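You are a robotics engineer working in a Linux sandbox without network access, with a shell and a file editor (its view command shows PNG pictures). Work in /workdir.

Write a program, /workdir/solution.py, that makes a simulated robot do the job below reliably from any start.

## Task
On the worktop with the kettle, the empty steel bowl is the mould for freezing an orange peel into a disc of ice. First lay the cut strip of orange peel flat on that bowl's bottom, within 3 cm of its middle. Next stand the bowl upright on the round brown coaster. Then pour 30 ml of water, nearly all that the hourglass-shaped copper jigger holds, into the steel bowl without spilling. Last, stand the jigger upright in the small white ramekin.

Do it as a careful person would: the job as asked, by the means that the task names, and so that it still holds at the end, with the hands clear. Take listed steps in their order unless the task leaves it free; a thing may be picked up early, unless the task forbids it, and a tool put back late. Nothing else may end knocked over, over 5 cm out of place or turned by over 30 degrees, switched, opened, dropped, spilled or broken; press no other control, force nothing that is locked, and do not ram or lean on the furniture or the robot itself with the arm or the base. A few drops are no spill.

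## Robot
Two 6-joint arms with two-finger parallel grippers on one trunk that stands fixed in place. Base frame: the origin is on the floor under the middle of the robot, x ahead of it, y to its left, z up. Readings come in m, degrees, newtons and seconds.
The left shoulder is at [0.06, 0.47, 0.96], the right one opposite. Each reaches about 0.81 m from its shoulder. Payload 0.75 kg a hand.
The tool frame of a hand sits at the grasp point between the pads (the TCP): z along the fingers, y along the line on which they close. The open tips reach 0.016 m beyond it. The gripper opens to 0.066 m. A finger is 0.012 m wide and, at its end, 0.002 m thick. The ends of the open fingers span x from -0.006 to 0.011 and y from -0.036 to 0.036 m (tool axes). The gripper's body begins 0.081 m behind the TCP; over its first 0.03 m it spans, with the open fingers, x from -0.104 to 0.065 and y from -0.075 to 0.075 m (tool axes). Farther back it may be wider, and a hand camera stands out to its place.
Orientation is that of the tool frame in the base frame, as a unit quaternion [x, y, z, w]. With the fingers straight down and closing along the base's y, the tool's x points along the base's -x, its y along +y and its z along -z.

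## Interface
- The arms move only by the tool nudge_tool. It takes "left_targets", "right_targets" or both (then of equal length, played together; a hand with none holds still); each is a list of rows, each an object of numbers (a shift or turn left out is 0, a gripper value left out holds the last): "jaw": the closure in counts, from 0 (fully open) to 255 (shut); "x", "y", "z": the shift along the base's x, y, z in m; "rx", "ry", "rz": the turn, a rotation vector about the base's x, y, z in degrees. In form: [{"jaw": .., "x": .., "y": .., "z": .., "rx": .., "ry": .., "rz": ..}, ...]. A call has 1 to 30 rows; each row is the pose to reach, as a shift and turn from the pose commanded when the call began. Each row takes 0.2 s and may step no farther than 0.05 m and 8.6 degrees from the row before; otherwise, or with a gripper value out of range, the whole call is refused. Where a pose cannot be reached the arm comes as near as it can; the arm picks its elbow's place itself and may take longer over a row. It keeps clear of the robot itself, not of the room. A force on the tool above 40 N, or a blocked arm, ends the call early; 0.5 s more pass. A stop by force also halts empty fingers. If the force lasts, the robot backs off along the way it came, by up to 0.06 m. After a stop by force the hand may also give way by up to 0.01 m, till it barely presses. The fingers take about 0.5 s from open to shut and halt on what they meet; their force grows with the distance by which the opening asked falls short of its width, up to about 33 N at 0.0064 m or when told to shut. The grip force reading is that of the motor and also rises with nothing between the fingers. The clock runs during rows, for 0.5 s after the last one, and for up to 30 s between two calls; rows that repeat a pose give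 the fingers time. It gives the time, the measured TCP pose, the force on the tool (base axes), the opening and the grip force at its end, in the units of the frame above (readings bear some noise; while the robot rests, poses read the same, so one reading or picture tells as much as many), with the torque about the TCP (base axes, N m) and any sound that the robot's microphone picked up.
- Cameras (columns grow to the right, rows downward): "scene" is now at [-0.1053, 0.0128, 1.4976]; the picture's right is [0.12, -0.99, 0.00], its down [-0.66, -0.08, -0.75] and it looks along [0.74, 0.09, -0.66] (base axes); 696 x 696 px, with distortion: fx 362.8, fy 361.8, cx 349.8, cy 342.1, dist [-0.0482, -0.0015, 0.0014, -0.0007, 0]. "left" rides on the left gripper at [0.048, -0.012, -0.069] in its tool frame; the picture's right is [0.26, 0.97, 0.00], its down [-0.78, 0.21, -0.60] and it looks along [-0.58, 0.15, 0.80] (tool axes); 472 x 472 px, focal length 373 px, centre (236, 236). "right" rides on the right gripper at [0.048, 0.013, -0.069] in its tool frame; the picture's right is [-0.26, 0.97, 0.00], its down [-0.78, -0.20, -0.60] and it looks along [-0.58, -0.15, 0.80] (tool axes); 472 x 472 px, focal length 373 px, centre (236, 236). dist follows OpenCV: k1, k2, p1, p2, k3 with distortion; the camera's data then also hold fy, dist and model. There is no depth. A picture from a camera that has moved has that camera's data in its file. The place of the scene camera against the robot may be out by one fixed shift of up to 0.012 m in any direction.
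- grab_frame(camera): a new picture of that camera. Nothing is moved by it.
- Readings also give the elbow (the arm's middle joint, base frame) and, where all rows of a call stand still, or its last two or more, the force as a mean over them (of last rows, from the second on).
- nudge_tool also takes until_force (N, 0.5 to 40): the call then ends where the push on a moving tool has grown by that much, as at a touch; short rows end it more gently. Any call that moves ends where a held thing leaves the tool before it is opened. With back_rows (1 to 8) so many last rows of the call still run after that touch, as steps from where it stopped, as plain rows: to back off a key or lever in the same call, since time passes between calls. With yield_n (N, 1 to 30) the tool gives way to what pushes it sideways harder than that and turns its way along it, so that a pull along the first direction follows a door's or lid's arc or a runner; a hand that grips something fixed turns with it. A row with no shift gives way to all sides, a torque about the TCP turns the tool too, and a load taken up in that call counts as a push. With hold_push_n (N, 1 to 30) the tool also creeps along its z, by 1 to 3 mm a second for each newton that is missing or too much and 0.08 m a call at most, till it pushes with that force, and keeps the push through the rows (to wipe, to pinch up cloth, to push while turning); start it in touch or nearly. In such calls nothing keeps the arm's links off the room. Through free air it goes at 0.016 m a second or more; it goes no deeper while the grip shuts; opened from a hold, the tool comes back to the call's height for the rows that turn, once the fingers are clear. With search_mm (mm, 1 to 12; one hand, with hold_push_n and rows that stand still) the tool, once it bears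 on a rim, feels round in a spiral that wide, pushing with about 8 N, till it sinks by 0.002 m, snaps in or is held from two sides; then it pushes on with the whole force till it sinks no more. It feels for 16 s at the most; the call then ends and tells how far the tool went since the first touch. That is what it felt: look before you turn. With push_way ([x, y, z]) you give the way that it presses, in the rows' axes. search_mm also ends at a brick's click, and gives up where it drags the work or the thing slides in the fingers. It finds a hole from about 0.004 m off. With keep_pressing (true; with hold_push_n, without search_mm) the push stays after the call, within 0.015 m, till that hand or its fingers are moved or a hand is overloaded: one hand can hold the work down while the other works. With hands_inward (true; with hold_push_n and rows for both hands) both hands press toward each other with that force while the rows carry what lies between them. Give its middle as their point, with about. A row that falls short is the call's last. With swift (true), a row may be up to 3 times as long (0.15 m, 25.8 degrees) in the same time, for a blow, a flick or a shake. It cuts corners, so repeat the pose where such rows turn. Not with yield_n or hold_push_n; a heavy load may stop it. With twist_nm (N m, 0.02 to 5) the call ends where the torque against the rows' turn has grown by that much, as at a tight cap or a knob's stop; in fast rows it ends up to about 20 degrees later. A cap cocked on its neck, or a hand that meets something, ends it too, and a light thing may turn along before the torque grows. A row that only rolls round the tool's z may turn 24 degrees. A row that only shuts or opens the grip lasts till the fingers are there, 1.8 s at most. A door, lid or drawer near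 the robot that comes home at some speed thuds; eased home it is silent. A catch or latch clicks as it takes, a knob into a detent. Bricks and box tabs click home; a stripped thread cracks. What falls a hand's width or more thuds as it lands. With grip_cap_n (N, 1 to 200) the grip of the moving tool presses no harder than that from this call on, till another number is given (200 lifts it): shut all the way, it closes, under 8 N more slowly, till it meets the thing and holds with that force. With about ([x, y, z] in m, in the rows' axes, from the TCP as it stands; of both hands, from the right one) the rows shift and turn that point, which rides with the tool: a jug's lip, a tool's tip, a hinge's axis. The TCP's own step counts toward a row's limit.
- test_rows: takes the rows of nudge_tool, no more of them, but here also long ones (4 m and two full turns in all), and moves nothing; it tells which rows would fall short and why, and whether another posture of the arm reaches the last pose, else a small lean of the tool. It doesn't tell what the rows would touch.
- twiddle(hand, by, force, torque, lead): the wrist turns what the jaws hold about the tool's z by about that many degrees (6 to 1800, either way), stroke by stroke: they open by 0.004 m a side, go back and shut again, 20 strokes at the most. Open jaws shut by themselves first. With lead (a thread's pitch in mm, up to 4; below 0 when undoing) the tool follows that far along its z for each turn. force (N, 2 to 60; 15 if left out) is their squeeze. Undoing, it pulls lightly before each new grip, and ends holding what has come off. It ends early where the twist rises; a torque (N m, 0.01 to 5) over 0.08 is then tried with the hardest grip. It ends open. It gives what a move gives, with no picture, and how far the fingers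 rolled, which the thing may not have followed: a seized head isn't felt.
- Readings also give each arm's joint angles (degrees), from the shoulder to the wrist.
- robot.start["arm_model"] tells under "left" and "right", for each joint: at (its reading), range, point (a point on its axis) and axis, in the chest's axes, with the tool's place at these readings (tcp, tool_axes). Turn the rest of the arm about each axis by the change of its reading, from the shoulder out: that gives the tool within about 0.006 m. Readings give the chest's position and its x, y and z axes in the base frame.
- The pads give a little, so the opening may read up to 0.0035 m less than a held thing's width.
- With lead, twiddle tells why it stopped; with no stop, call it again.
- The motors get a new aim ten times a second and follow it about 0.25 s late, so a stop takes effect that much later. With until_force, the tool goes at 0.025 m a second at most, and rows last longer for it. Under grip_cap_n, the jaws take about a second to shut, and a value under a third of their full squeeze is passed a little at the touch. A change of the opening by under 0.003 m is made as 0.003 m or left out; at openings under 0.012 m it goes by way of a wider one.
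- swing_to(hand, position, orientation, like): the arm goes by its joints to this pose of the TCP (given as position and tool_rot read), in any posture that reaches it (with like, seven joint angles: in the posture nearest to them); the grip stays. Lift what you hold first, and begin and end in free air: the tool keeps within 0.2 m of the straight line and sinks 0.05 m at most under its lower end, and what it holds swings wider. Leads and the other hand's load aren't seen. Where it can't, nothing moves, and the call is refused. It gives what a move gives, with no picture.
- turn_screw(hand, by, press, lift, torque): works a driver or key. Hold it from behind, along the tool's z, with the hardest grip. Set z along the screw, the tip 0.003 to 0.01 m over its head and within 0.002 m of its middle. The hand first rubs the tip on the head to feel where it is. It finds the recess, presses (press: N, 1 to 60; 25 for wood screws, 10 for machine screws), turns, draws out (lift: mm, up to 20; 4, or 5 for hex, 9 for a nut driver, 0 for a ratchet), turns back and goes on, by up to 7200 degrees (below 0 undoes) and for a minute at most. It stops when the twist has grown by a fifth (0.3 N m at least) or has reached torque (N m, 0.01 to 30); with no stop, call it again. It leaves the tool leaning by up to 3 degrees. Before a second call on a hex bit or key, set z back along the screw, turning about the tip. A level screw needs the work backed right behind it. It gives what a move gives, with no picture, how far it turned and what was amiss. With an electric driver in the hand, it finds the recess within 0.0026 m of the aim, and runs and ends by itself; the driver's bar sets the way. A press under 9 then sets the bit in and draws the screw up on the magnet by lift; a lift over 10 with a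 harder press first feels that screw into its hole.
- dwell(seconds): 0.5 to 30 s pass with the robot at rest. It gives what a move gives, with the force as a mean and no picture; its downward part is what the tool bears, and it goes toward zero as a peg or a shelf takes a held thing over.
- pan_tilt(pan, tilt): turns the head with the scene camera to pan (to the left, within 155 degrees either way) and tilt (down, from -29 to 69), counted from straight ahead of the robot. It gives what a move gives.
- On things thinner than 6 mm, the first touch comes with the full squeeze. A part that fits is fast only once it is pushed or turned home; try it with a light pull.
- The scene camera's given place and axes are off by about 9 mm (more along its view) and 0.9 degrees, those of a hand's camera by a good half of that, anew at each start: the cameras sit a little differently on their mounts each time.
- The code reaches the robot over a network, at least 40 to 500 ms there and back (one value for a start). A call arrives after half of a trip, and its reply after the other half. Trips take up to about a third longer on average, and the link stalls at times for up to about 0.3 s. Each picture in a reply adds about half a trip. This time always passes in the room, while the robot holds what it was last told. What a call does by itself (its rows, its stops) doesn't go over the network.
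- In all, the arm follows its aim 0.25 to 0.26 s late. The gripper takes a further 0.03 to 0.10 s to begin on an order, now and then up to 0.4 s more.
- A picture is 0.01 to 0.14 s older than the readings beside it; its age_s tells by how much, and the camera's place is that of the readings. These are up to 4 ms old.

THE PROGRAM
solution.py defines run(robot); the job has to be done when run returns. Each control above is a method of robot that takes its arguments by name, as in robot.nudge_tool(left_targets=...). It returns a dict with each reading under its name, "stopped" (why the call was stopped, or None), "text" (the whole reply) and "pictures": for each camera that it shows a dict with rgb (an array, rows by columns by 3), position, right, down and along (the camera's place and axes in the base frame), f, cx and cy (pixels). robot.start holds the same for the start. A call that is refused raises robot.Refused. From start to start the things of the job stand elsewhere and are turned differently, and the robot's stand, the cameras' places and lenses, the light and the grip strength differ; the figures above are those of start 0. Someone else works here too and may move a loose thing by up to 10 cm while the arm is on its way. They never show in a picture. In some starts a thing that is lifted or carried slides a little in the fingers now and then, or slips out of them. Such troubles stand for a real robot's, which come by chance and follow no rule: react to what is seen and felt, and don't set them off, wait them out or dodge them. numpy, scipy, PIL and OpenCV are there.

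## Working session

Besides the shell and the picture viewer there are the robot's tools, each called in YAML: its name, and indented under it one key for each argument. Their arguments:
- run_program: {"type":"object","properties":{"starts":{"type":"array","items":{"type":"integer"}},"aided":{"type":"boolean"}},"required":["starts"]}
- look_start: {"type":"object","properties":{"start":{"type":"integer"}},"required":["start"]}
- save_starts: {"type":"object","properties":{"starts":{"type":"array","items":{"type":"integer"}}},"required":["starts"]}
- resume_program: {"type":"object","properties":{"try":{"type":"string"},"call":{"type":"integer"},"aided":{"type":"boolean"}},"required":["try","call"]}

Start 0 reads:
time: 0.0
left_position: [0.2555, 0.1367, 1.192]
left_tool_rot: [0.0, 1.0, 0.004, -0.003]
left_ft_force: [-0.5, 1.1, -0.3]
left_wrist_torque: [0.01, -0.04, 0.04]
left_width: 0.0659
left_gripper_force: 0.0
left_joint angles: [59.6, 14.4, 0.0, 44.3, 0.1, 121.9, 59.5]
left_elbow: [0.127, 0.3559, 1.236]
right_position: [0.3004, -0.4703, 1.1578]
right_tool_rot: [0.0, 1.0, 0.001, -0.004]
right_ft_force: [-0.6, 0.1, 0.2]
right_wrist_torque: [0.05, -0.03, -0.02]
right_width: 0.0659
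right_gripper_force: 0.1
right_joint angles: [-0.1, -19.2, 0.0, 90.8, 0.1, 109.0, -0.2]
right_elbow: [0.018, -0.47, 1.2631]
chest position: [0.0, 0.0001, 0.9599]
chest axes: [[1.0, 0.0, 0.0], [0.0, 1.0, 0.0], [0.0, 0.0, 1.0]]
head pan, tilt: [7.2, 41.5]
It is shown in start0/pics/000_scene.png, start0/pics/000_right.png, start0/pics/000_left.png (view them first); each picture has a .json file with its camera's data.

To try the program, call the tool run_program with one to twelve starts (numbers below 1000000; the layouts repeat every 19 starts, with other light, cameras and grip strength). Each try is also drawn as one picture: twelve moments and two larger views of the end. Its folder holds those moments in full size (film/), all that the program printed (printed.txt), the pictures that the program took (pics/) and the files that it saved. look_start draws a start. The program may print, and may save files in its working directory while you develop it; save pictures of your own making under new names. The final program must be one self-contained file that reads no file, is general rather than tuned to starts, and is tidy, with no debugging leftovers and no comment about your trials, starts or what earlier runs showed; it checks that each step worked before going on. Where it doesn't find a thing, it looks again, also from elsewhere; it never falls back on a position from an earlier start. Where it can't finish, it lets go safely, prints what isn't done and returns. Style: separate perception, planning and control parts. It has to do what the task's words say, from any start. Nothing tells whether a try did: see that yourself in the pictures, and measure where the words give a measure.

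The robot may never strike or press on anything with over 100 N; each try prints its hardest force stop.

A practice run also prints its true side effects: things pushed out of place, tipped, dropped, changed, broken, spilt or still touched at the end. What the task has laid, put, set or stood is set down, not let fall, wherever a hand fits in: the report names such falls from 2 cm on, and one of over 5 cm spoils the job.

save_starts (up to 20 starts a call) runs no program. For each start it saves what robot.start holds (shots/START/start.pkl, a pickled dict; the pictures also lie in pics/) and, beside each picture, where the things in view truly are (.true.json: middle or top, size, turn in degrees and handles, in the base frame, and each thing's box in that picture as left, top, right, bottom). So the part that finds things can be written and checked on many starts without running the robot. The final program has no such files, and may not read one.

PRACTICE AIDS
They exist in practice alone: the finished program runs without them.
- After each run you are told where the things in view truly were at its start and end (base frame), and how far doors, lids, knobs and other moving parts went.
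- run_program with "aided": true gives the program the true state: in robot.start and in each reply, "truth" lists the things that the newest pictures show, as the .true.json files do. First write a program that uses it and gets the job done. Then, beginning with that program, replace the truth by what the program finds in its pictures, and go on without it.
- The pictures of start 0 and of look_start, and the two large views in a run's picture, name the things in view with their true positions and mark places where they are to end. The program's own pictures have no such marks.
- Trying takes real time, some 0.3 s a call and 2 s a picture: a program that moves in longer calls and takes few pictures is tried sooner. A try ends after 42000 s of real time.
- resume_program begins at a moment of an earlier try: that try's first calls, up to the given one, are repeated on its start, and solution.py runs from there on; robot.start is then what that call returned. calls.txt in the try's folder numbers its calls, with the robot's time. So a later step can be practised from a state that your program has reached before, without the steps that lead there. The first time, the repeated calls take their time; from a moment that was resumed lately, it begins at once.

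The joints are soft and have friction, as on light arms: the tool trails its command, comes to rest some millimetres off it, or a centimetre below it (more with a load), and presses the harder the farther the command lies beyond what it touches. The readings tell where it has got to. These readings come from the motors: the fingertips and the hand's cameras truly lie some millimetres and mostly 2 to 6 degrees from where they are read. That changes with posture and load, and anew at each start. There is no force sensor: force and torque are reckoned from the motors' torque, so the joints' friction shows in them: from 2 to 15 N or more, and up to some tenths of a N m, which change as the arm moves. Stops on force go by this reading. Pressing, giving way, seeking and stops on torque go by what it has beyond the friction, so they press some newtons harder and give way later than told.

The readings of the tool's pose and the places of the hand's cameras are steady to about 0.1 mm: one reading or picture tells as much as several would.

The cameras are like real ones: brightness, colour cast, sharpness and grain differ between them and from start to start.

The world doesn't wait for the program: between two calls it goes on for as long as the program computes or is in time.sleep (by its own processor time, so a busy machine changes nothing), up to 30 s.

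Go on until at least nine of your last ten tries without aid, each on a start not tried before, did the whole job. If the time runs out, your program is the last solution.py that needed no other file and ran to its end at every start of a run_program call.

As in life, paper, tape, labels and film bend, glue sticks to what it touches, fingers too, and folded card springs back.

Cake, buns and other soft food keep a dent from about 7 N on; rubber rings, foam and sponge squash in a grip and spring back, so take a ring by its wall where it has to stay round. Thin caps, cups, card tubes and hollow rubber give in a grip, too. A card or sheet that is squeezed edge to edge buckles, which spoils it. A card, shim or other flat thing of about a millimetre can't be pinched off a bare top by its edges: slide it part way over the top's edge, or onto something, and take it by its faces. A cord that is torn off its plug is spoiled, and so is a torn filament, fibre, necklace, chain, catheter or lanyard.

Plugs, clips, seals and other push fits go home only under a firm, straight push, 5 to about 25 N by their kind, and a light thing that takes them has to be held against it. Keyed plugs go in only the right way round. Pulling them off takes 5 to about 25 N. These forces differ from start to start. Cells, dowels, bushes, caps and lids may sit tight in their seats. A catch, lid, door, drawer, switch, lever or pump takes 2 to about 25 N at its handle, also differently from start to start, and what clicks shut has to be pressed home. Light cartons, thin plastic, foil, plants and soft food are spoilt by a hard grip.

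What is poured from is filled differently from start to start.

```bash
cd /workdir; ls -laR . | head -50; cat start0/pics/*.json; nproc; free -g; python3 -c "import cv2, scipy, numpy; print(cv2.__version__, scipy.__version__, numpy.__version__)"; pip list 2>/dev/null
```

```text
.:
total 16
drwxr-xr-x  4 agent agent 4096 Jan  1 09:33 .
drwxr-xr-x 22 root  root  4096 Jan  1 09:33 ..
drwxr-xr-x  2 agent agent 4096 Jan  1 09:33 pics
drwxr-xr-x  3 agent agent 4096 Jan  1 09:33 start0

./pics:
total 8
drwxr-xr-x 2 agent agent 4096 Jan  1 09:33 .
drwxr-xr-x 4 agent agent 4096 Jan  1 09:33 ..

./start0:
total 12
drwxr-xr-x 3 agent agent 4096 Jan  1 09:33 .
drwxr-xr-x 4 agent agent 4096 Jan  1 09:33 ..
drwxr-xr-x 2 agent agent 4096 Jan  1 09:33 pics

./start0/pics:
total 1188
drwxr-xr-x 2 agent agent   4096 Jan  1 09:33 .
drwxr-xr-x 3 agent agent   4096 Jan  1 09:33 ..
-rw-r--r-- 1 agent agent    196 Jan  1  1970 000_left.json
-rw-r--r-- 1 agent agent 293540 Jan  1  1970 000_left.png
-rw-r--r-- 1 agent agent    201 Jan  1  1970 000_right.json
-rw-r--r-- 1 agent agent 290561 Jan  1  1970 000_right.png
-rw-r--r-- 1 agent agent    278 Jan  1  1970 000_scene.json
-rw-r--r-- 1 agent agent 609952 Jan  1  1970 000_scene.png
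{"position": [0.2092, 0.1236, 1.2609], "right": [-0.2544, 0.9671, 0.0098], "down": [0.7801, 0.1992, 0.5931], "along": [0.5716, 0.1585, -0.805], "f": 373.3, "cx": 236.0, "cy": 236.0, "age_s": 0.05}{"position": [0.2538, -0.4566, 1.2271], "right": [0.2564, 0.9666, -0.0013], "down": [0.7815, -0.2065, 0.5888], "along": [0.5688, -0.1519, -0.8083], "f": 373.3, "cx": 236.0, "cy": 236.0, "age_s": 0.019}{"position": [-0.1053, 0.0128, 1.4976], "right": [0.1245, -0.9922, 0.0], "down": [-0.6579, -0.0826, -0.7486], "along": [0.7428, 0.0932, -0.663], "f": 362.8, "cx": 349.8, "cy": 342.1, "fy": 361.8, "dist": [-0.0482, -0.0015, 0.0014, -0.0007, 0], "model": "radial", "age_s": 0.032}2
               total        used        free      shared  buff/cache   available
Mem:               3           0           3           0           0           3
Swap:              0           0           0
4.12.0 1.16.1 2.3.5
```

View /workdir/start0/pics/000_scene.png

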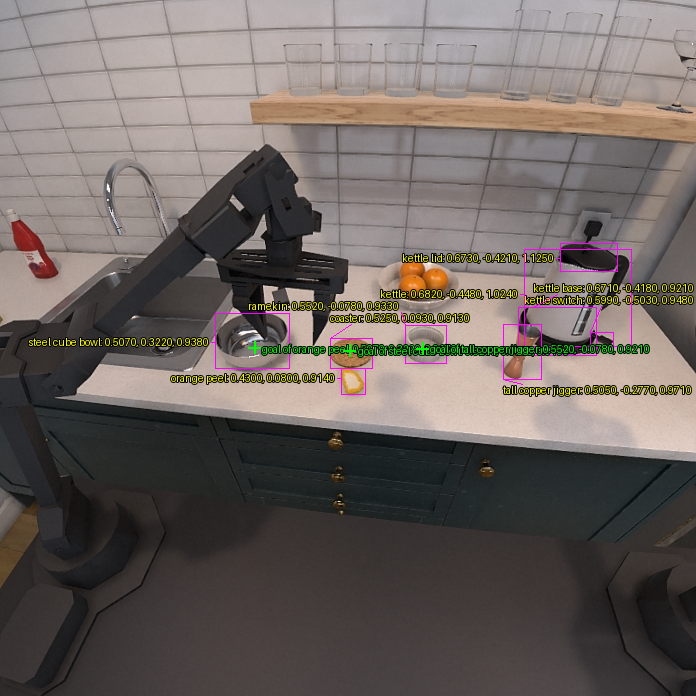

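View /workdir/start0/pics/000_right.png

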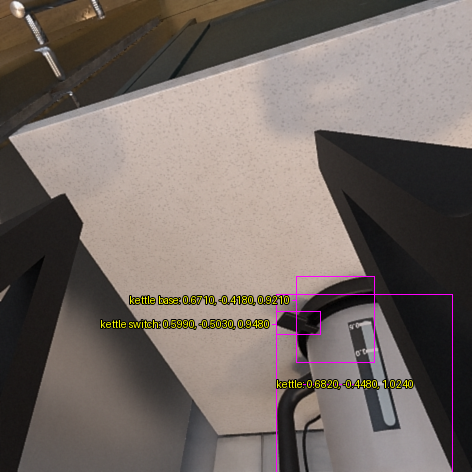

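View /workdir/start0/pics/000_left.png

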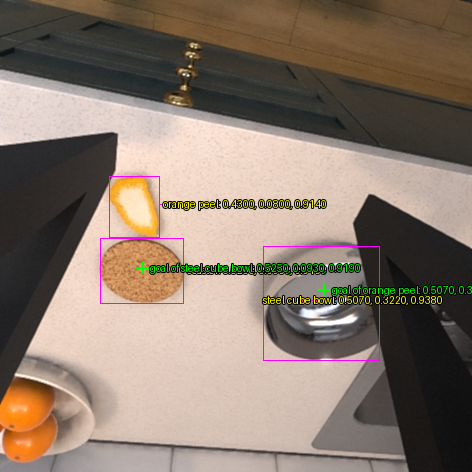

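save_starts:
  starts: [0,1,2,3,4,5,6,7,8,9,10,11,12,13,14,15,16,17,18]

```text
shots/0: start.pkl, pics/000_scene.true.json, pics/000_right.true.json, pics/000_left.true.json
shots/1: start.pkl, pics/000_scene.true.json, pics/000_right.true.json, pics/000_left.true.json
shots/2: start.pkl, pics/000_scene.true.json, pics/000_right.true.json, pics/000_left.true.json
shots/3: start.pkl, pics/000_scene.true.json, pics/000_right.true.json, pics/000_left.true.json
shots/4: start.pkl, pics/000_scene.true.json, pics/000_right.true.json, pics/000_left.true.json
shots/5: start.pkl, pics/000_scene.true.json, pics/000_right.true.json, pics/000_left.true.json
shots/6: start.pkl, pics/000_scene.true.json, pics/000_right.true.json, pics/000_left.true.json
shots/7: start.pkl, pics/000_scene.true.json, pics/000_right.true.json, pics/000_left.true.json
shots/8: start.pkl, pics/000_scene.true.json, pics/000_right.true.json, pics/000_left.true.json
shots/9: start.pkl, pics/000_scene.true.json, pics/000_right.true.json, pics/000_left.true.json
shots/10: start.pkl, pics/000_scene.true.json, pics/000_right.true.json, pics/000_left.true.json
shots/11: start.pkl, pics/000_scene.true.json, pics/000_right.true.json, pics/000_left.true.json
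shots/12: start.pkl, pics/000_scene.true.json, pics/000_right.true.json, pics/000_left.true.json
shots/13: start.pkl, pics/000_scene.true.json, pics/000_right.true.json, pics/000_left.true.json
shots/14: start.pkl, pics/000_scene.true.json, pics/000_right.true.json, pics/000_left.true.json
shots/15: start.pkl, pics/000_scene.true.json, pics/000_right.true.json, pics/000_left.true.json
shots/16: start.pkl, pics/000_scene.true.json, pics/000_right.true.json, pics/000_left.true.json
shots/17: start.pkl, pics/000_scene.true.json, pics/000_right.true.json, pics/000_left.true.json
shots/18: start.pkl, pics/000_scene.true.json, pics/000_right.true.json, pics/000_left.true.json
```

```bash
cd /workdir; ls -R shots/0; cat shots/0/pics/000_scene.true.json; python3 -c "
import pickle
d=pickle.load(open('shots/0/start.pkl','rb'))
for k,v in d.items():
    if k=='pictures':
        for c,p in v.items(): print(c,{a:(b if a!='rgb' else b.shape) for a,b in p.items()})
    else: print(k,':',v)
"
```

```text
shots/0:
pics
start.pkl

shots/0/pics:
000_left.json
000_left.png
000_left.true.json
000_right.json
000_right.png
000_right.true.json
000_scene.json
000_scene.png
000_scene.true.json
{"time_s": 0.0, "things": [{"name": "orange peel", "centre": [0.43, 0.08, 0.914], "corners": [[0.46, 0.08, 0.915], [0.455, 0.101, 0.918], [0.398, 0.085, 0.916], [0.416, 0.056, 0.917]], "top_z": 0.919, "box": [341, 368, 365, 394]}, {"name": "steel cube bowl", "centre": [0.507, 0.322, 0.938], "size": [0.164, 0.16, 0.055], "yaw": 59.0, "tilt": 0, "foot_top_z": [0.91, 0.965], "box": [215, 313, 289, 368]}, {"name": "coaster", "centre": [0.525, 0.093, 0.913], "size": [0.1, 0.1, 0.006], "yaw": 162.0, "tilt": 0, "foot_top_z": [0.91, 0.916], "box": [330, 338, 372, 368]}, {"name": "tall copper jigger", "centre":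 [0.505, -0.277, 0.971], "size": [0.045, 0.044, 0.121], "yaw": -52.0, "tilt": 0, "foot_top_z": [0.91, 1.031], "box": [503, 324, 541, 379]}, {"name": "ramekin", "centre": [0.552, -0.078, 0.933], "size": [0.09, 0.088, 0.046], "yaw": -1.0, "tilt": 0, "foot_top_z": [0.91, 0.956], "box": [405, 325, 446, 363]}, {"name": "kettle switch", "centre": [0.599, -0.503, 0.948], "handles": [[0.596, -0.507, 0.952]], "moves": "turns", "axis": [0.76, -0.64, 0.0], "pivot": [0.624, -0.473, 0.948], "now": 0.0, "shut_open": [0.0, 14.0], "box": [590, 332, 613, 347]}, {"name": "kettle lid", "centre": [0.673, -0.421, 1.125], "handles": [[0.666, -0.406, 1.148]], "moves": "turns", "axis": [0.94, 0.34, 0.0], "pivot": [0.692, -0.476, 1.125], "now": -0.0, "shut_open": [0.0, 82.0], "box": [560, 243, 617, 271]}, {"name": "kettle", "centre": [0.682, -0.448, 1.024], "size": [0.219, 0.156, 0.196], "yaw": -70.0, "tilt": 0, "foot_top_z": [0.926, 1.122], "handles": [[0.714, -0.536, 1.039]], "box": [524, 249, 631, 346]}, {"name": "kettle base", "centre": [0.671, -0.418, 0.921], "size": [0.179, 0.179, 0.023], "yaw": -70.0, "tilt": 0, "foot_top_z": [0.91, 0.933], "box": [518, 307, 596, 355]}]}stopped : None
text : time: 0.0
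left_position: [0.2555, 0.1367, 1.192]
left_tool_rot: [0.0, 1.0, 0.004, -0.003]
left_ft_force: [-0.5, 1.1, -0.3]
left_wrist_torque: [0.01, -0.04, 0.04]
left_width: 0.0659
left_gripper_force: 0.0
left_joint angles: [59.6, 14.4, 0.0, 44.3, 0.1, 121.9, 59.5]
left_elbow: [0.127, 0.3559, 1.236]
right_position: [0.3004, -0.4703, 1.1578]
right_tool_rot: [0.0, 1.0, 0.001, -0.004]
right_ft_force: [-0.6, 0.1, 0.2]
right_wrist_torque: [0.05, -0.03, -0.02]
right_width: 0.0659
right_gripper_force: 0.1
right_joint angles: [-0.1, -19.2, 0.0, 90.8, 0.1, 109.0, -0.2]
right_elbow: [0.018, -0.47, 1.2631]
chest position: [0.0, 0.0001, 0.9599]
chest axes: [[1.0, 0.0, 0.0], [0.0, 1.0, 0.0], [0.0, 0.0, 1.0]]
head pan, tilt: [7.2, 41.5]
time : 0.0
left_position : [0.2555, 0.1367, 1.192]
left_tool_rot : [0.0, 1.0, 0.004, -0.003]
left_ft_force : [-0.5, 1.1, -0.3]
left_wrist_torque : [0.01, -0.04, 0.04]
left_width : 0.0659
left_gripper_force : 0.0
left_joint angles : [59.6, 14.4, 0.0, 44.3, 0.1, 121.9, 59.5]
left_elbow : [0.127, 0.3559, 1.236]
right_position : [0.3004, -0.4703, 1.1578]
right_tool_rot : [0.0, 1.0, 0.001, -0.004]
right_ft_force : [-0.6, 0.1, 0.2]
right_wrist_torque : [0.05, -0.03, -0.02]
right_width : 0.0659
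right_gripper_force : 0.1
right_joint angles : [-0.1, -19.2, 0.0, 90.8, 0.1, 109.0, -0.2]
right_elbow : [0.018, -0.47, 1.2631]
chest position : [0.0, 0.0001, 0.9599]
chest axes : [[1.0, 0.0, 0.0], [0.0, 1.0, 0.0], [0.0, 0.0, 1.0]]
head pan, tilt : [7.2, 41.5]
scene {'position': array([-0.1053,  0.0128,  1.4976]), 'right': array([ 0.1245, -0.9922,  0.    ]), 'down': array([-0.6579, -0.0826, -0.7486]), 'along': array([ 0.7428,  0.0932, -0.663 ]), 'f': 362.8, 'cx': 349.8, 'cy': 342.1, 'fy': 361.8, 'dist': array([-0.0482, -0.0015,  0.0014, -0.0007,  0.    ]), 'model': 'radial', 'age_s': 0.032, 'rgb': (696, 696, 3)}
right {'position': array([ 0.2538, -0.4566,  1.2271]), 'right': array([ 0.2564,  0.9666, -0.0013]), 'down': array([ 0.7815, -0.2065,  0.5888]), 'along': array([ 0.5688, -0.1519, -0.8083]), 'f': 373.3, 'cx': 236.0, 'cy': 236.0, 'age_s': 0.019, 'rgb': (472, 472, 3)}
left {'position': array([0.2092, 0.1236, 1.2609]), 'right': array([-0.2544,  0.9671,  0.0098]), 'down': array([0.7801, 0.1992, 0.5931]), 'along': array([ 0.5716,  0.1585, -0.805 ]), 'f': 373.3, 'cx': 236.0, 'cy': 236.0, 'age_s': 0.05, 'rgb': (472, 472, 3)}
arm_model : {'left': {'at': [59.58, 14.39, 0.0, 44.31, 0.12, 121.9, 59.55], 'range': [[-175.0, 175.0], [-104.0, 70.0], [0.0, 0.0], [2.0, 178.0], [-175.0, 175.0], [-105.0, 126.0], [-175.0, 175.0]], 'point': [[0.06, 0.47, -0.0481], [0.06, 0.47, 0.0], [0.06, 0.47, 0.0], [0.1269, 0.356, 0.2758], [0.2135, 0.2086, 0.3797], [0.2567, 0.1349, 0.4317], [0.256, 0.1358, 0.3269]], 'axis': [[0.0, 0.0, -1.0], [0.8623, 0.5063, 0.0], [0.0, 0.0, 0.0], [0.8623, 0.5063, 0.0], [-0.4326, 0.7368, -0.5196], [0.8629, 0.5054, -0.0018], [0.0067, -0.008, 0.9999]], 'slides': [False, False, False, False, False, False, False], 'tcp': [0.2555, 0.1365, 0.2319], 'tool_axes': [[-1.0, 0.0009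, 0.006], [0.0009, 1.0, 0.008], [-0.006, 0.008, -1.0]]}, 'right': {'at': [-0.14, -19.18, 0.0, 90.8, 0.06, 108.95, -0.19], 'range': [[-175.0, 175.0], [-104.0, 70.0], [0.0, 0.0], [2.0, 178.0], [-175.0, 175.0], [-105.0, 126.0], [-175.0, 175.0]], 'point': [[0.06, -0.47, -0.048], [0.06, -0.47, 0.0], [0.06, -0.47, 0.0], [0.0177, -0.4699, 0.3029], [0.2075, -0.4704, 0.366], [0.3024, -0.4706, 0.3975], [0.3013, -0.4705, 0.2928]], 'axis': [[0.0, 0.0, 1.0], [0.0024, 1.0, 0.0], [0.0, 0.0, 0.0], [0.0024, 1.0, 0.0], [0.949, -0.0023, 0.3153], [0.0021, 1.0, 0.0009], [-0.01, 0.001, -1.0]], 'slides': [False, False, False, False, False, False, False], 'tcp': [0.3005, -0.4704, 0.1978], 'tool_axes': [[-1.0, -0.0004, 0.0092], [-0.0004, 1.0, 0.001], [-0.0092, 0.001, -1.0]]}}
```

```bash
cd /workdir; cat > summ.py <<'E'
import json,pickle,sys,glob,os
ss=sorted(int(os.path.basename(p)) for p in glob.glob('shots/*'))
for s in ss:
    t=json.load(open(f'shots/{s}/pics/000_scene.true.json'))['things']
    d=pickle.load(open(f'shots/{s}/start.pkl','rb'))
    print('==',s,'L',d['left_position'],d['left_tool_rot'],'R',d['right_position'],d['right_tool_rot'],'head',d['head pan, tilt'], d['chest position'])
    for o in t:
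        if o['name'].startswith('kettle '): continue
        print('   ',o['name'],o['centre'],o.get('size'),o.get('yaw'),o.get('foot_top_z'),o.get('corners',''),o.get('top_z',''))
E
python3 summ.py
python3 -c "
from PIL import Image
for k in range(5):
    im=Image.new('RGB',(1392,1392))
    for i in range(4):
        s=k*4+i
        if s<19: im.paste(Image.open(f'shots/{s}/pics/000_scene.png'),((i%2)*696,(i//2)*696))
    im.save(f'pics/m{k}.png')
"
```

```text
== 0 L [0.2555, 0.1367, 1.192] [0.0, 1.0, 0.004, -0.003] R [0.3004, -0.4703, 1.1578] [0.0, 1.0, 0.001, -0.004] head [7.2, 41.5] [0.0, 0.0001, 0.9599]
    orange peel [0.43, 0.08, 0.914] None None None [[0.46, 0.08, 0.915], [0.455, 0.101, 0.918], [0.398, 0.085, 0.916], [0.416, 0.056, 0.917]] 0.919
    steel cube bowl [0.507, 0.322, 0.938] [0.164, 0.16, 0.055] 59.0 [0.91, 0.965]  
    coaster [0.525, 0.093, 0.913] [0.1, 0.1, 0.006] 162.0 [0.91, 0.916]  
    tall copper jigger [0.505, -0.277, 0.971] [0.045, 0.044, 0.121] -52.0 [0.91, 1.031]  
    ramekin [0.552, -0.078, 0.933] [0.09, 0.088, 0.046] -1.0 [0.91, 0.956]  
    kettle [0.682, -0.448, 1.024] [0.219, 0.156, 0.196] -70.0 [0.926, 1.122]  
== 1 L [0.2814, 0.2169, 1.1725] [0.0, 1.0, 0.003, -0.003] R [0.3005, -0.4702, 1.1585] [-0.001, 1.0, 0.001, -0.003] head [22.2, 35.0] [0.0, 0.0002, 0.9599]
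    orange peel [0.38, 0.18, 0.914] None None None [[0.41, 0.18, 0.915], [0.405, 0.201, 0.918], [0.348, 0.185, 0.916], [0.366, 0.156, 0.917]] 0.919
    steel cube bowl [0.559, 0.365, 0.938] [0.164, 0.16, 0.055] 94.0 [0.91, 0.965]  
    coaster [0.539, 0.169, 0.913] [0.1, 0.1, 0.006] 123.0 [0.91, 0.916]  
    tall copper jigger [0.314, -0.042, 0.971] [0.045, 0.044, 0.121] 5.0 [0.91, 1.031]  
    ramekin [0.549, -0.044, 0.933] [0.09, 0.088, 0.046] 137.0 [0.91, 0.956]  
    kettle [0.632, -0.348, 1.024] [0.219, 0.156, 0.196] -70.0 [0.926, 1.122]  
== 2 L [0.2709, 0.1062, 1.1711] [0.001, 1.0, 0.006, -0.003] R [0.2698, -0.1079, 1.1715] [-0.001, 1.0, -0.005, -0.003] head [-4.6, 46.2] [0.0001, -0.0, 0.96]
    orange peel [0.38, 0.03, 0.914] None None None [[0.41, 0.03, 0.915], [0.405, 0.051, 0.918], [0.348, 0.035, 0.916], [0.366, 0.006, 0.917]] 0.919
    steel cube bowl [0.652, 0.183, 0.938] [0.164, 0.16, 0.055] -80.0 [0.91, 0.965]  
    coaster [0.46, -0.02, 0.913] [0.1, 0.1, 0.006] -14.0 [0.91, 0.916]  
    tall copper jigger [0.445, -0.137, 0.971] [0.045, 0.044, 0.121] 174.0 [0.91, 1.031]  
    ramekin [0.534, -0.245, 0.933] [0.09, 0.088, 0.046] -154.0 [0.91, 0.956]  
== 3 L [0.268, 0.2327, 1.1719] [0.0, 1.0, 0.005, -0.003] R [0.3003, -0.4703, 1.1582] [0.0, 1.0, -0.001, -0.003] head [14.5, 43.7] [0.0, 0.0002, 0.9599]
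    orange peel [0.33, 0.13, 0.914] None None None [[0.36, 0.13, 0.915], [0.355, 0.151, 0.918], [0.298, 0.135, 0.916], [0.316, 0.106, 0.917]] 0.919
    steel cube bowl [0.559, 0.32, 0.938] [0.164, 0.16, 0.055] 36.0 [0.91, 0.965]  
    coaster [0.507, 0.085, 0.913] [0.1, 0.1, 0.006] -64.0 [0.91, 0.916]  
    tall copper jigger [0.383, 0.009, 0.971] [0.045, 0.044, 0.121] -66.0 [0.91, 1.031]  
    ramekin [0.518, -0.147, 0.933] [0.09, 0.088, 0.046] 149.0 [0.91, 0.956]  
    kettle [0.582, -0.398, 1.024] [0.219, 0.156, 0.196] -70.0 [0.926, 1.122]  
    top sink run drawer [0.474, 0.155, 0.787] None None None  
== 4 L [0.2741, 0.2243, 1.173] [0.0, 1.0, 0.004, -0.003] R [0.3005, -0.47, 1.1589] [-0.002, 1.0, 0.001, -0.003] head [8.1, 39.7] [0.0003, -0.0001, 0.9599]
    orange peel [0.33, 0.13, 0.914] None None None [[0.36, 0.13, 0.915], [0.355, 0.151, 0.918], [0.298, 0.135, 0.916], [0.316, 0.106, 0.917]] 0.919
    steel cube bowl [0.472, 0.373, 0.938] [0.164, 0.16, 0.055] -148.0 [0.91, 0.965]  
    coaster [0.47, 0.01, 0.913] [0.1, 0.1, 0.006] 111.0 [0.91, 0.916]  
    tall copper jigger [0.339, 0.005, 0.971] [0.045, 0.044, 0.121] -27.0 [0.91, 1.031]  
    ramekin [0.514, -0.121, 0.933] [0.09, 0.088, 0.046] 93.0 [0.91, 0.956]  
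    kettle [0.582, -0.398, 1.024] [0.219, 0.156, 0.196] -70.0 [0.926, 1.122]  
    top sink run drawer [0.474, 0.155, 0.787] None None None  
== 5 L [0.2862, 0.2101, 1.1724] [0.0, 1.0, 0.003, -0.002] R [0.3004, -0.4697, 1.1588] [0.001, 1.0, 0.001, -0.002] head [12.6, 41.1] [-0.0002, -0.0, 0.96]
    orange peel [0.33, 0.13, 0.914] None None None [[0.36, 0.13, 0.915], [0.355, 0.151, 0.918], [0.298, 0.135, 0.916], [0.316, 0.106, 0.917]] 0.919
    steel cube bowl [0.521, 0.354, 0.938] [0.164, 0.16, 0.055] -12.0 [0.91, 0.965]  
    coaster [0.338, -0.003, 0.913] [0.1, 0.1, 0.006] -153.0 [0.91, 0.916]  
    tall copper jigger [0.442, -0.166, 0.971] [0.045, 0.044, 0.121] -164.0 [0.91, 1.031]  
    ramekin [0.535, -0.116, 0.933] [0.09, 0.088, 0.046] -3.0 [0.91, 0.956]  
    kettle [0.582, -0.398, 1.024] [0.219, 0.156, 0.196] -70.0 [0.926, 1.122]  
    top sink run drawer [0.474, 0.155, 0.787] None None None  
== 6 L [0.2956, 0.1952, 1.1724] [0.001, 1.0, 0.003, -0.003] R [0.3005, -0.4704, 1.1587] [-0.002, 1.0, -0.001, -0.003] head [14.3, 44.1] [-0.0001, -0.0, 0.96]
    orange peel [0.43, 0.13, 0.914] None None None [[0.46, 0.13, 0.915], [0.455, 0.151, 0.918], [0.398, 0.135, 0.916], [0.416, 0.106, 0.917]] 0.919
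    steel cube bowl [0.436, 0.286, 0.938] [0.164, 0.16, 0.055] -103.0 [0.91, 0.965]  
    coaster [0.542, 0.069, 0.913] [0.1, 0.1, 0.006] 68.0 [0.91, 0.916]  
    tall copper jigger [0.467, -0.111, 0.971] [0.045, 0.044, 0.121] 77.0 [0.91, 1.031]  
    ramekin [0.603, -0.097, 0.933] [0.09, 0.088, 0.046] 126.0 [0.91, 0.956]  
    kettle [0.682, -0.398, 1.024] [0.219, 0.156, 0.196] -70.0 [0.926, 1.122]  
== 7 L [0.2747, 0.0949, 1.1716] [0.001, 1.0, 0.004, -0.002] R [0.2718, -0.1016, 1.1713] [-0.001, 1.0, -0.005, -0.003] head [6.2, 49.7] [0.0001, -0.0001, 0.9599]
    orange peel [0.33, 0.08, 0.914] None None None [[0.36, 0.08, 0.915], [0.355, 0.101, 0.918], [0.298, 0.085, 0.916], [0.316, 0.056, 0.917]] 0.919
    steel cube bowl [0.356, 0.212, 0.938] [0.164, 0.16, 0.055] -155.0 [0.91, 0.965]  
    coaster [0.464, -0.004, 0.913] [0.1, 0.1, 0.006] 12.0 [0.91, 0.916]  
    tall copper jigger [0.295, -0.258, 0.971] [0.045, 0.044, 0.121] 82.0 [0.91, 1.031]  
    ramekin [0.492, -0.164, 0.933] [0.09, 0.088, 0.046] -91.0 [0.91, 0.956]  
    top sink run drawer [0.474, 0.105, 0.787] None None None  
== 8 L [0.2555, 0.1376, 1.1714] [0.0, 1.0, 0.005, -0.003] R [0.3005, -0.4701, 1.1585] [0.002, 1.0, 0.0, -0.002] head [11.0, 36.0] [-0.0, 0.0001, 0.9601]
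    orange peel [0.33, 0.13, 0.914] None None None [[0.36, 0.13, 0.915], [0.355, 0.151, 0.918], [0.298, 0.135, 0.916], [0.316, 0.106, 0.917]] 0.919
    steel cube bowl [0.539, 0.376, 0.938] [0.164, 0.16, 0.055] -31.0 [0.91, 0.965]  
    coaster [0.51, 0.044, 0.913] [0.1, 0.1, 0.006] -103.0 [0.91, 0.916]  
    tall copper jigger [0.432, -0.12, 0.971] [0.045, 0.044, 0.121] -86.0 [0.91, 1.031]  
    ramekin [0.554, -0.194, 0.933] [0.09, 0.088, 0.046] -178.0 [0.91, 0.956]  
    kettle [0.582, -0.398, 1.024] [0.219, 0.156, 0.196] -70.0 [0.926, 1.122]  
    top sink run drawer [0.474, 0.155, 0.787] None None None  
== 9 L [0.2855, 0.2112, 1.1941] [0.0, 1.0, 0.005, -0.003] R [0.3008, -0.47, 1.1579] [0.002, 1.0, -0.001, -0.003] head [6.9, 36.7] [-0.0001, -0.0, 0.9602]
    orange peel [0.33, 0.18, 0.914] None None None [[0.36, 0.18, 0.915], [0.355, 0.201, 0.918], [0.298, 0.185, 0.916], [0.316, 0.156, 0.917]] 0.919
    steel cube bowl [0.564, 0.301, 0.938] [0.164, 0.16, 0.055] 140.0 [0.91, 0.965]  
    coaster [0.512, 0.097, 0.913] [0.1, 0.1, 0.006] -95.0 [0.91, 0.916]  
    tall copper jigger [0.354, -0.038, 0.971] [0.045, 0.044, 0.121] -125.0 [0.91, 1.031]  
    ramekin [0.484, -0.104, 0.933] [0.09, 0.088, 0.046] 88.0 [0.91, 0.956]  
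    kettle [0.582, -0.348, 1.024] [0.219, 0.156, 0.196] -70.0 [0.926, 1.122]  
== 10 L [0.2685, 0.2315, 1.1727] [0.0, 1.0, 0.004, -0.003] R [0.3005, -0.4698, 1.1584] [0.0, 1.0, 0.001, -0.003] head [11.9, 34.1] [0.0, 0.0, 0.96]
    orange peel [0.43, 0.18, 0.914] None None None [[0.46, 0.18, 0.915], [0.455, 0.201, 0.918], [0.398, 0.185, 0.916], [0.416, 0.156, 0.917]] 0.919
    steel cube bowl [0.577, 0.377, 0.938] [0.164, 0.16, 0.055] 76.0 [0.91, 0.965]  
    coaster [0.486, 0.097, 0.913] [0.1, 0.1, 0.006] 136.0 [0.91, 0.916]  
    tall copper jigger [0.451, -0.114, 0.971] [0.045, 0.044, 0.121] -150.0 [0.91, 1.031]  
    ramekin [0.627, -0.104, 0.933] [0.09, 0.088, 0.046] -108.0 [0.91, 0.956]  
    kettle [0.682, -0.348, 1.024] [0.219, 0.156, 0.196] -70.0 [0.926, 1.122]  
== 11 L [0.2969, 0.1937, 1.1723] [-0.001, 1.0, 0.003, -0.002] R [0.3006, -0.4698, 1.1583] [-0.002, 1.0, 0.0, -0.004] head [7.7, 44.4] [-0.0001, 0.0001, 0.96]
    orange peel [0.38, 0.13, 0.914] None None None [[0.41, 0.13, 0.915], [0.405, 0.151, 0.918], [0.348, 0.135, 0.916], [0.366, 0.106, 0.917]] 0.919
    steel cube bowl [0.562, 0.32, 0.938] [0.164, 0.16, 0.055] -31.0 [0.91, 0.965]  
    coaster [0.544, 0.067, 0.913] [0.1, 0.1, 0.006] 58.0 [0.91, 0.916]  
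    tall copper jigger [0.478, -0.069, 0.971] [0.045, 0.044, 0.121] -121.0 [0.91, 1.031]  
    ramekin [0.524, -0.187, 0.933] [0.09, 0.088, 0.046] -6.0 [0.91, 0.956]  
    kettle [0.632, -0.398, 1.024] [0.219, 0.156, 0.196] -70.0 [0.926, 1.122]  
    top sink run drawer [0.524, 0.155, 0.787] None None None  
== 12 L [0.2912, 0.2019, 1.1722] [0.001, 1.0, 0.004, -0.004] R [0.3006, -0.4699, 1.1583] [0.002, 1.0, 0.001, -0.003] head [9.1, 41.4] [0.0001, 0.0, 0.9599]
    orange peel [0.38, 0.13, 0.914] None None None [[0.41, 0.13, 0.915], [0.405, 0.151, 0.918], [0.348, 0.135, 0.916], [0.366, 0.106, 0.917]] 0.919
    steel cube bowl [0.509, 0.331, 0.938] [0.164, 0.16, 0.055] 123.0 [0.91, 0.965]  
    coaster [0.45, 0.088, 0.913] [0.1, 0.1, 0.006] 53.0 [0.91, 0.916]  
    tall copper jigger [0.367, -0.17, 0.971] [0.045, 0.044, 0.121] -31.0 [0.91, 1.031]  
    ramekin [0.573, -0.107, 0.933] [0.09, 0.088, 0.046] 0.0 [0.91, 0.956]  
    kettle [0.632, -0.398, 1.024] [0.219, 0.156, 0.196] -70.0 [0.926, 1.122]  
== 13 L [0.2627, 0.1232, 1.1713] [0.001, 1.0, 0.005, -0.003] R [0.2742, -0.0953, 1.1716] [-0.001, 1.0, -0.004, -0.003] head [9.6, 43.1] [0.0, 0.0001, 0.9599]
    orange peel [0.38, 0.13, 0.914] None None None [[0.41, 0.13, 0.915], [0.405, 0.151, 0.918], [0.348, 0.135, 0.916], [0.366, 0.106, 0.917]] 0.919
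    steel cube bowl [0.484, 0.301, 0.938] [0.164, 0.16, 0.055] 171.0 [0.91, 0.965]  
    coaster [0.428, 0.005, 0.913] [0.1, 0.1, 0.006] 142.0 [0.91, 0.916]  
    tall copper jigger [0.544, -0.177, 0.971] [0.045, 0.044, 0.121] -88.0 [0.91, 1.031]  
    ramekin [0.58, -0.083, 0.933] [0.09, 0.088, 0.046] -93.0 [0.91, 0.956]  
== 14 L [0.2568, 0.1343, 1.1718] [0.001, 1.0, 0.004, -0.003] R [0.3006, -0.4696, 1.1579] [-0.002, 1.0, 0.001, -0.004] head [9.3, 48.8] [-0.0, 0.0001, 0.96]
    orange peel [0.38, 0.08, 0.914] None None None [[0.41, 0.08, 0.915], [0.405, 0.101, 0.918], [0.348, 0.085, 0.916], [0.366, 0.056, 0.917]] 0.919
    steel cube bowl [0.421, 0.246, 0.938] [0.164, 0.16, 0.055] -16.0 [0.91, 0.965]  
    coaster [0.436, -0.01, 0.913] [0.1, 0.1, 0.006] 119.0 [0.91, 0.916]  
    tall copper jigger [0.463, -0.122, 0.971] [0.045, 0.044, 0.121] 110.0 [0.91, 1.031]  
    ramekin [0.576, -0.095, 0.933] [0.09, 0.088, 0.046] 98.0 [0.91, 0.956]  
    kettle [0.632, -0.448, 1.024] [0.219, 0.156, 0.196] -70.0 [0.926, 1.122]  
== 15 L [0.2854, 0.2105, 1.1721] [0.001, 1.0, 0.004, -0.003] R [0.3006, -0.4703, 1.1582] [-0.001, 1.0, 0.0, -0.003] head [14.7, 33.8] [0.0, -0.0, 0.96]
    orange peel [0.43, 0.13, 0.914] None None None [[0.46, 0.13, 0.915], [0.455, 0.151, 0.918], [0.398, 0.135, 0.916], [0.416, 0.106, 0.917]] 0.919
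    steel cube bowl [0.546, 0.331, 0.938] [0.164, 0.16, 0.055] -73.0 [0.91, 0.965]  
    coaster [0.523, 0.038, 0.913] [0.1, 0.1, 0.006] 90.0 [0.91, 0.916]  
    tall copper jigger [0.409, -0.111, 0.971] [0.045, 0.044, 0.121] 159.0 [0.91, 1.031]  
    ramekin [0.623, -0.135, 0.933] [0.09, 0.088, 0.046] 158.0 [0.91, 0.956]  
    kettle [0.682, -0.398, 1.024] [0.219, 0.156, 0.196] -70.0 [0.926, 1.122]  
== 16 L [0.2583, 0.1325, 1.1717] [0.0, 1.0, 0.005, -0.002] R [0.3005, -0.4704, 1.1587] [0.0, 1.0, -0.001, -0.003] head [6.1, 54.4] [0.0, -0.0, 0.9599]
    orange peel [0.33, 0.13, 0.914] None None None [[0.36, 0.13, 0.915], [0.355, 0.151, 0.918], [0.298, 0.135, 0.916], [0.316, 0.106, 0.917]] 0.919
    steel cube bowl [0.397, 0.266, 0.938] [0.164, 0.16, 0.055] 18.0 [0.91, 0.965]  
    coaster [0.349, 0.029, 0.913] [0.1, 0.1, 0.006] 139.0 [0.91, 0.916]  
    tall copper jigger [0.333, -0.217, 0.971] [0.045, 0.044, 0.121] 76.0 [0.91, 1.031]  
    ramekin [0.481, -0.047, 0.933] [0.09, 0.088, 0.046] 95.0 [0.91, 0.956]  
    kettle [0.582, -0.398, 1.024] [0.219, 0.156, 0.196] -70.0 [0.926, 1.122]  
    top sink run drawer [0.474, 0.155, 0.787] None None None  
== 17 L [0.2569, 0.135, 1.1713] [0.0, 1.0, 0.004, -0.002] R [0.3003, -0.47, 1.1581] [0.0, 1.0, -0.001, -0.003] head [7.4, 41.3] [-0.0001, -0.0, 0.9601]
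    orange peel [0.33, 0.08, 0.914] None None None [[0.36, 0.08, 0.915], [0.355, 0.101, 0.918], [0.298, 0.085, 0.916], [0.316, 0.056, 0.917]] 0.919
    steel cube bowl [0.388, 0.319, 0.938] [0.164, 0.16, 0.055] 64.0 [0.91, 0.965]  
    coaster [0.461, -0.012, 0.913] [0.1, 0.1, 0.006] -15.0 [0.91, 0.916]  
    tall copper jigger [0.39, -0.146, 0.971] [0.045, 0.044, 0.121] 111.0 [0.91, 1.031]  
    ramekin [0.525, -0.217, 0.933] [0.09, 0.088, 0.046] -10.0 [0.91, 0.956]  
    kettle [0.582, -0.448, 1.024] [0.219, 0.156, 0.196] -70.0 [0.926, 1.122]  
    top sink run drawer [0.474, 0.105, 0.787] None None None  
== 18 L [0.2915, 0.2021, 1.1719] [0.0, 1.0, 0.004, -0.004] R [0.3006, -0.4699, 1.1582] [0.002, 1.0, 0.001, -0.003] head [15.7, 40.2] [-0.0001, -0.0001, 0.9601]
    orange peel [0.38, 0.13, 0.914] None None None [[0.41, 0.13, 0.915], [0.405, 0.151, 0.918], [0.348, 0.135, 0.916], [0.366, 0.106, 0.917]] 0.919
    steel cube bowl [0.4, 0.333, 0.938] [0.164, 0.16, 0.055] 30.0 [0.91, 0.965]  
    coaster [0.463, 0.067, 0.913] [0.1, 0.1, 0.006] -161.0 [0.91, 0.916]  
    tall copper jigger [0.368, -0.111, 0.971] [0.045, 0.044, 0.121] -44.0 [0.91, 1.031]  
    ramekin [0.57, -0.161, 0.933] [0.09, 0.088, 0.046] -89.0 [0.91, 0.956]  
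    kettle [0.632, -0.398, 1.024] [0.219, 0.156, 0.196] -70.0 [0.926, 1.122]  
```

View /workdir/pics/m0.png

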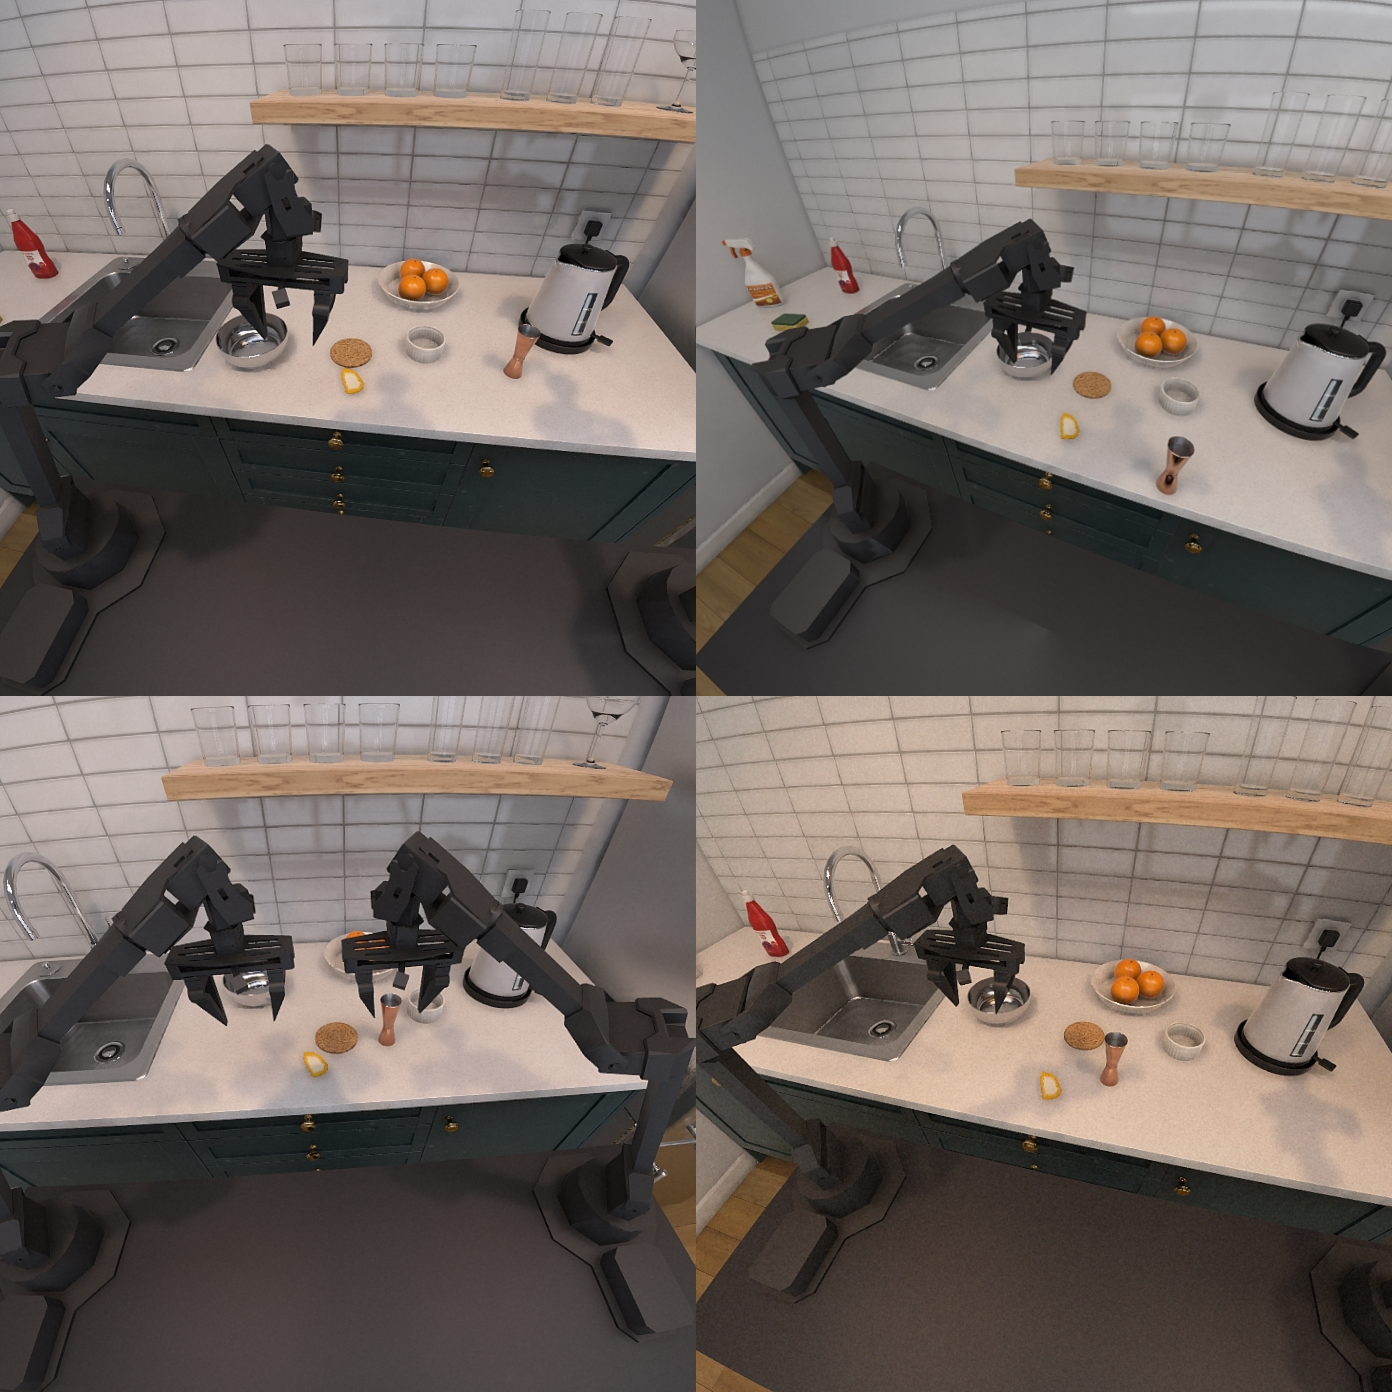

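View /workdir/pics/m1.png

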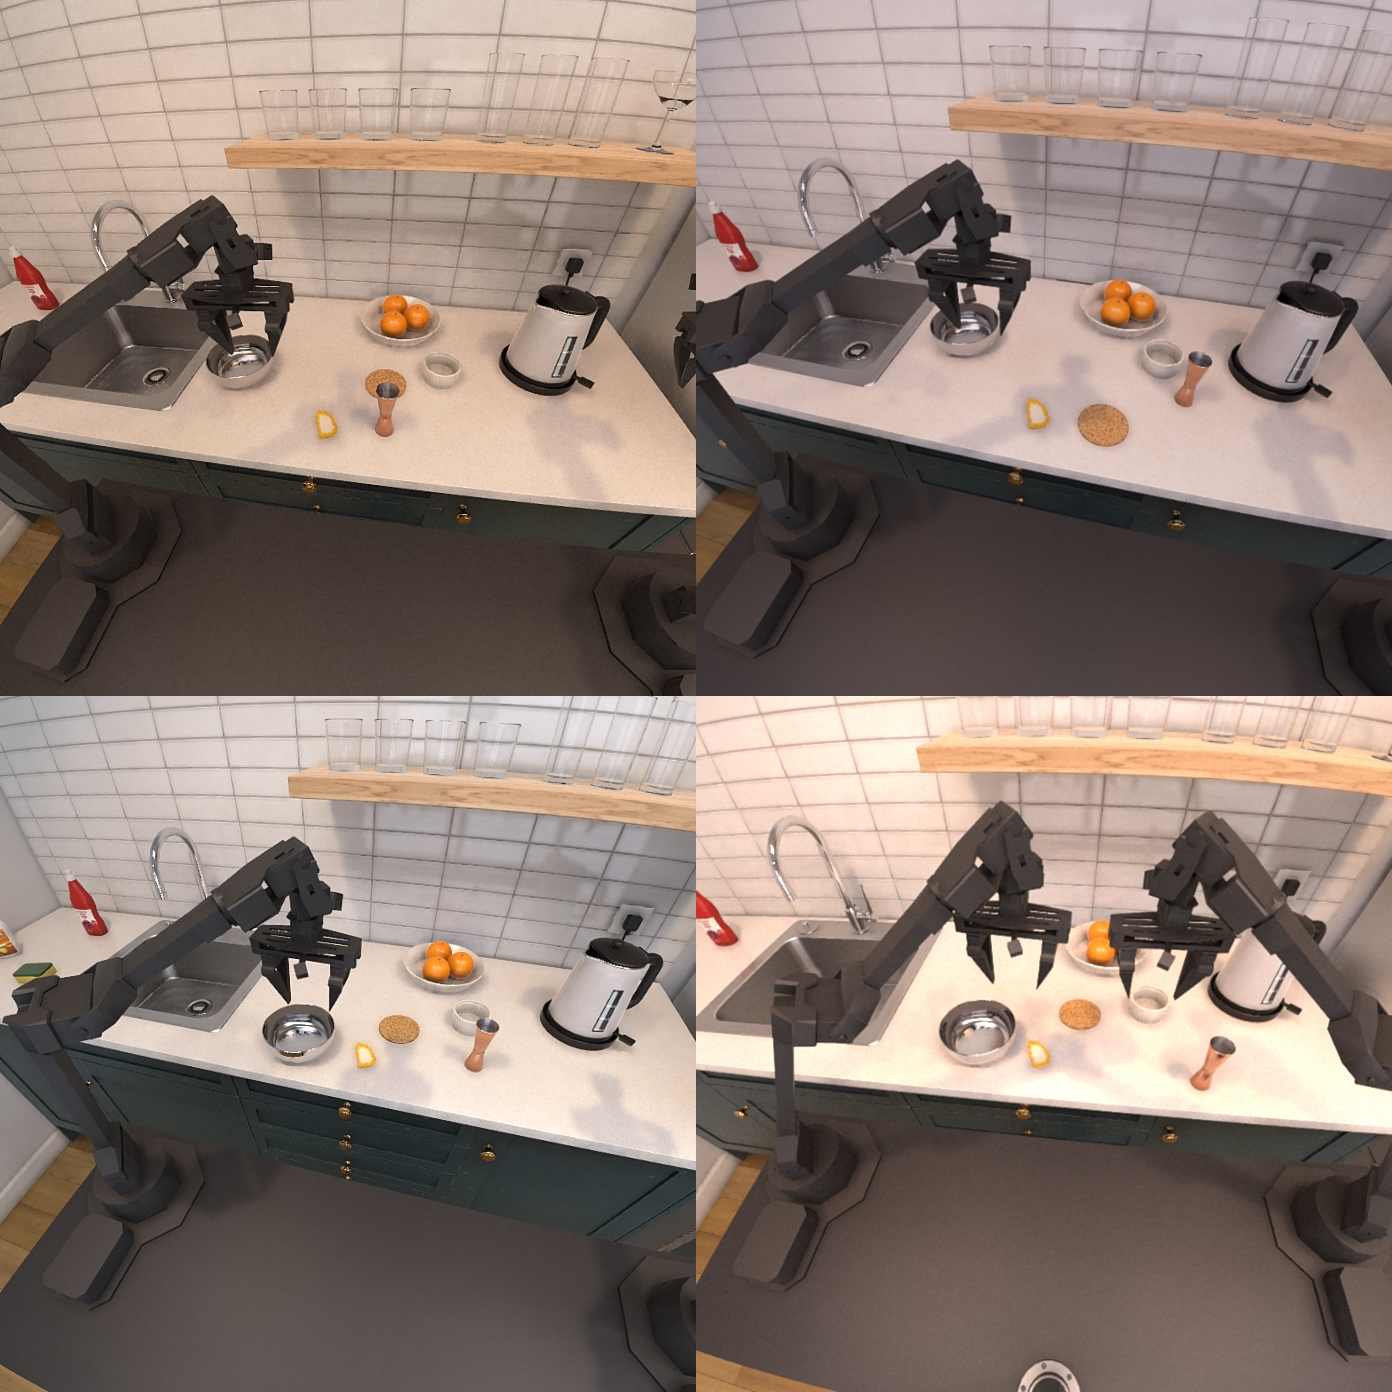

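```bash
cd /workdir; python3 -c "
from PIL import Image
im=Image.new('RGB',(472*4,472*3))
for i,(s,c) in enumerate([(0,'left'),(1,'left'),(2,'left'),(2,'right'),(7,'left'),(7,'right'),(13,'left'),(13,'right'),(3,'left'),(6,'left'),(16,'left'),(18,'left')]):
    im.paste(Image.open(f'shots/{s}/pics/000_{c}.png'),((i%4)*472,(i//4)*472))
im.save('pics/h.png')
"
```

```text
(no output)
```

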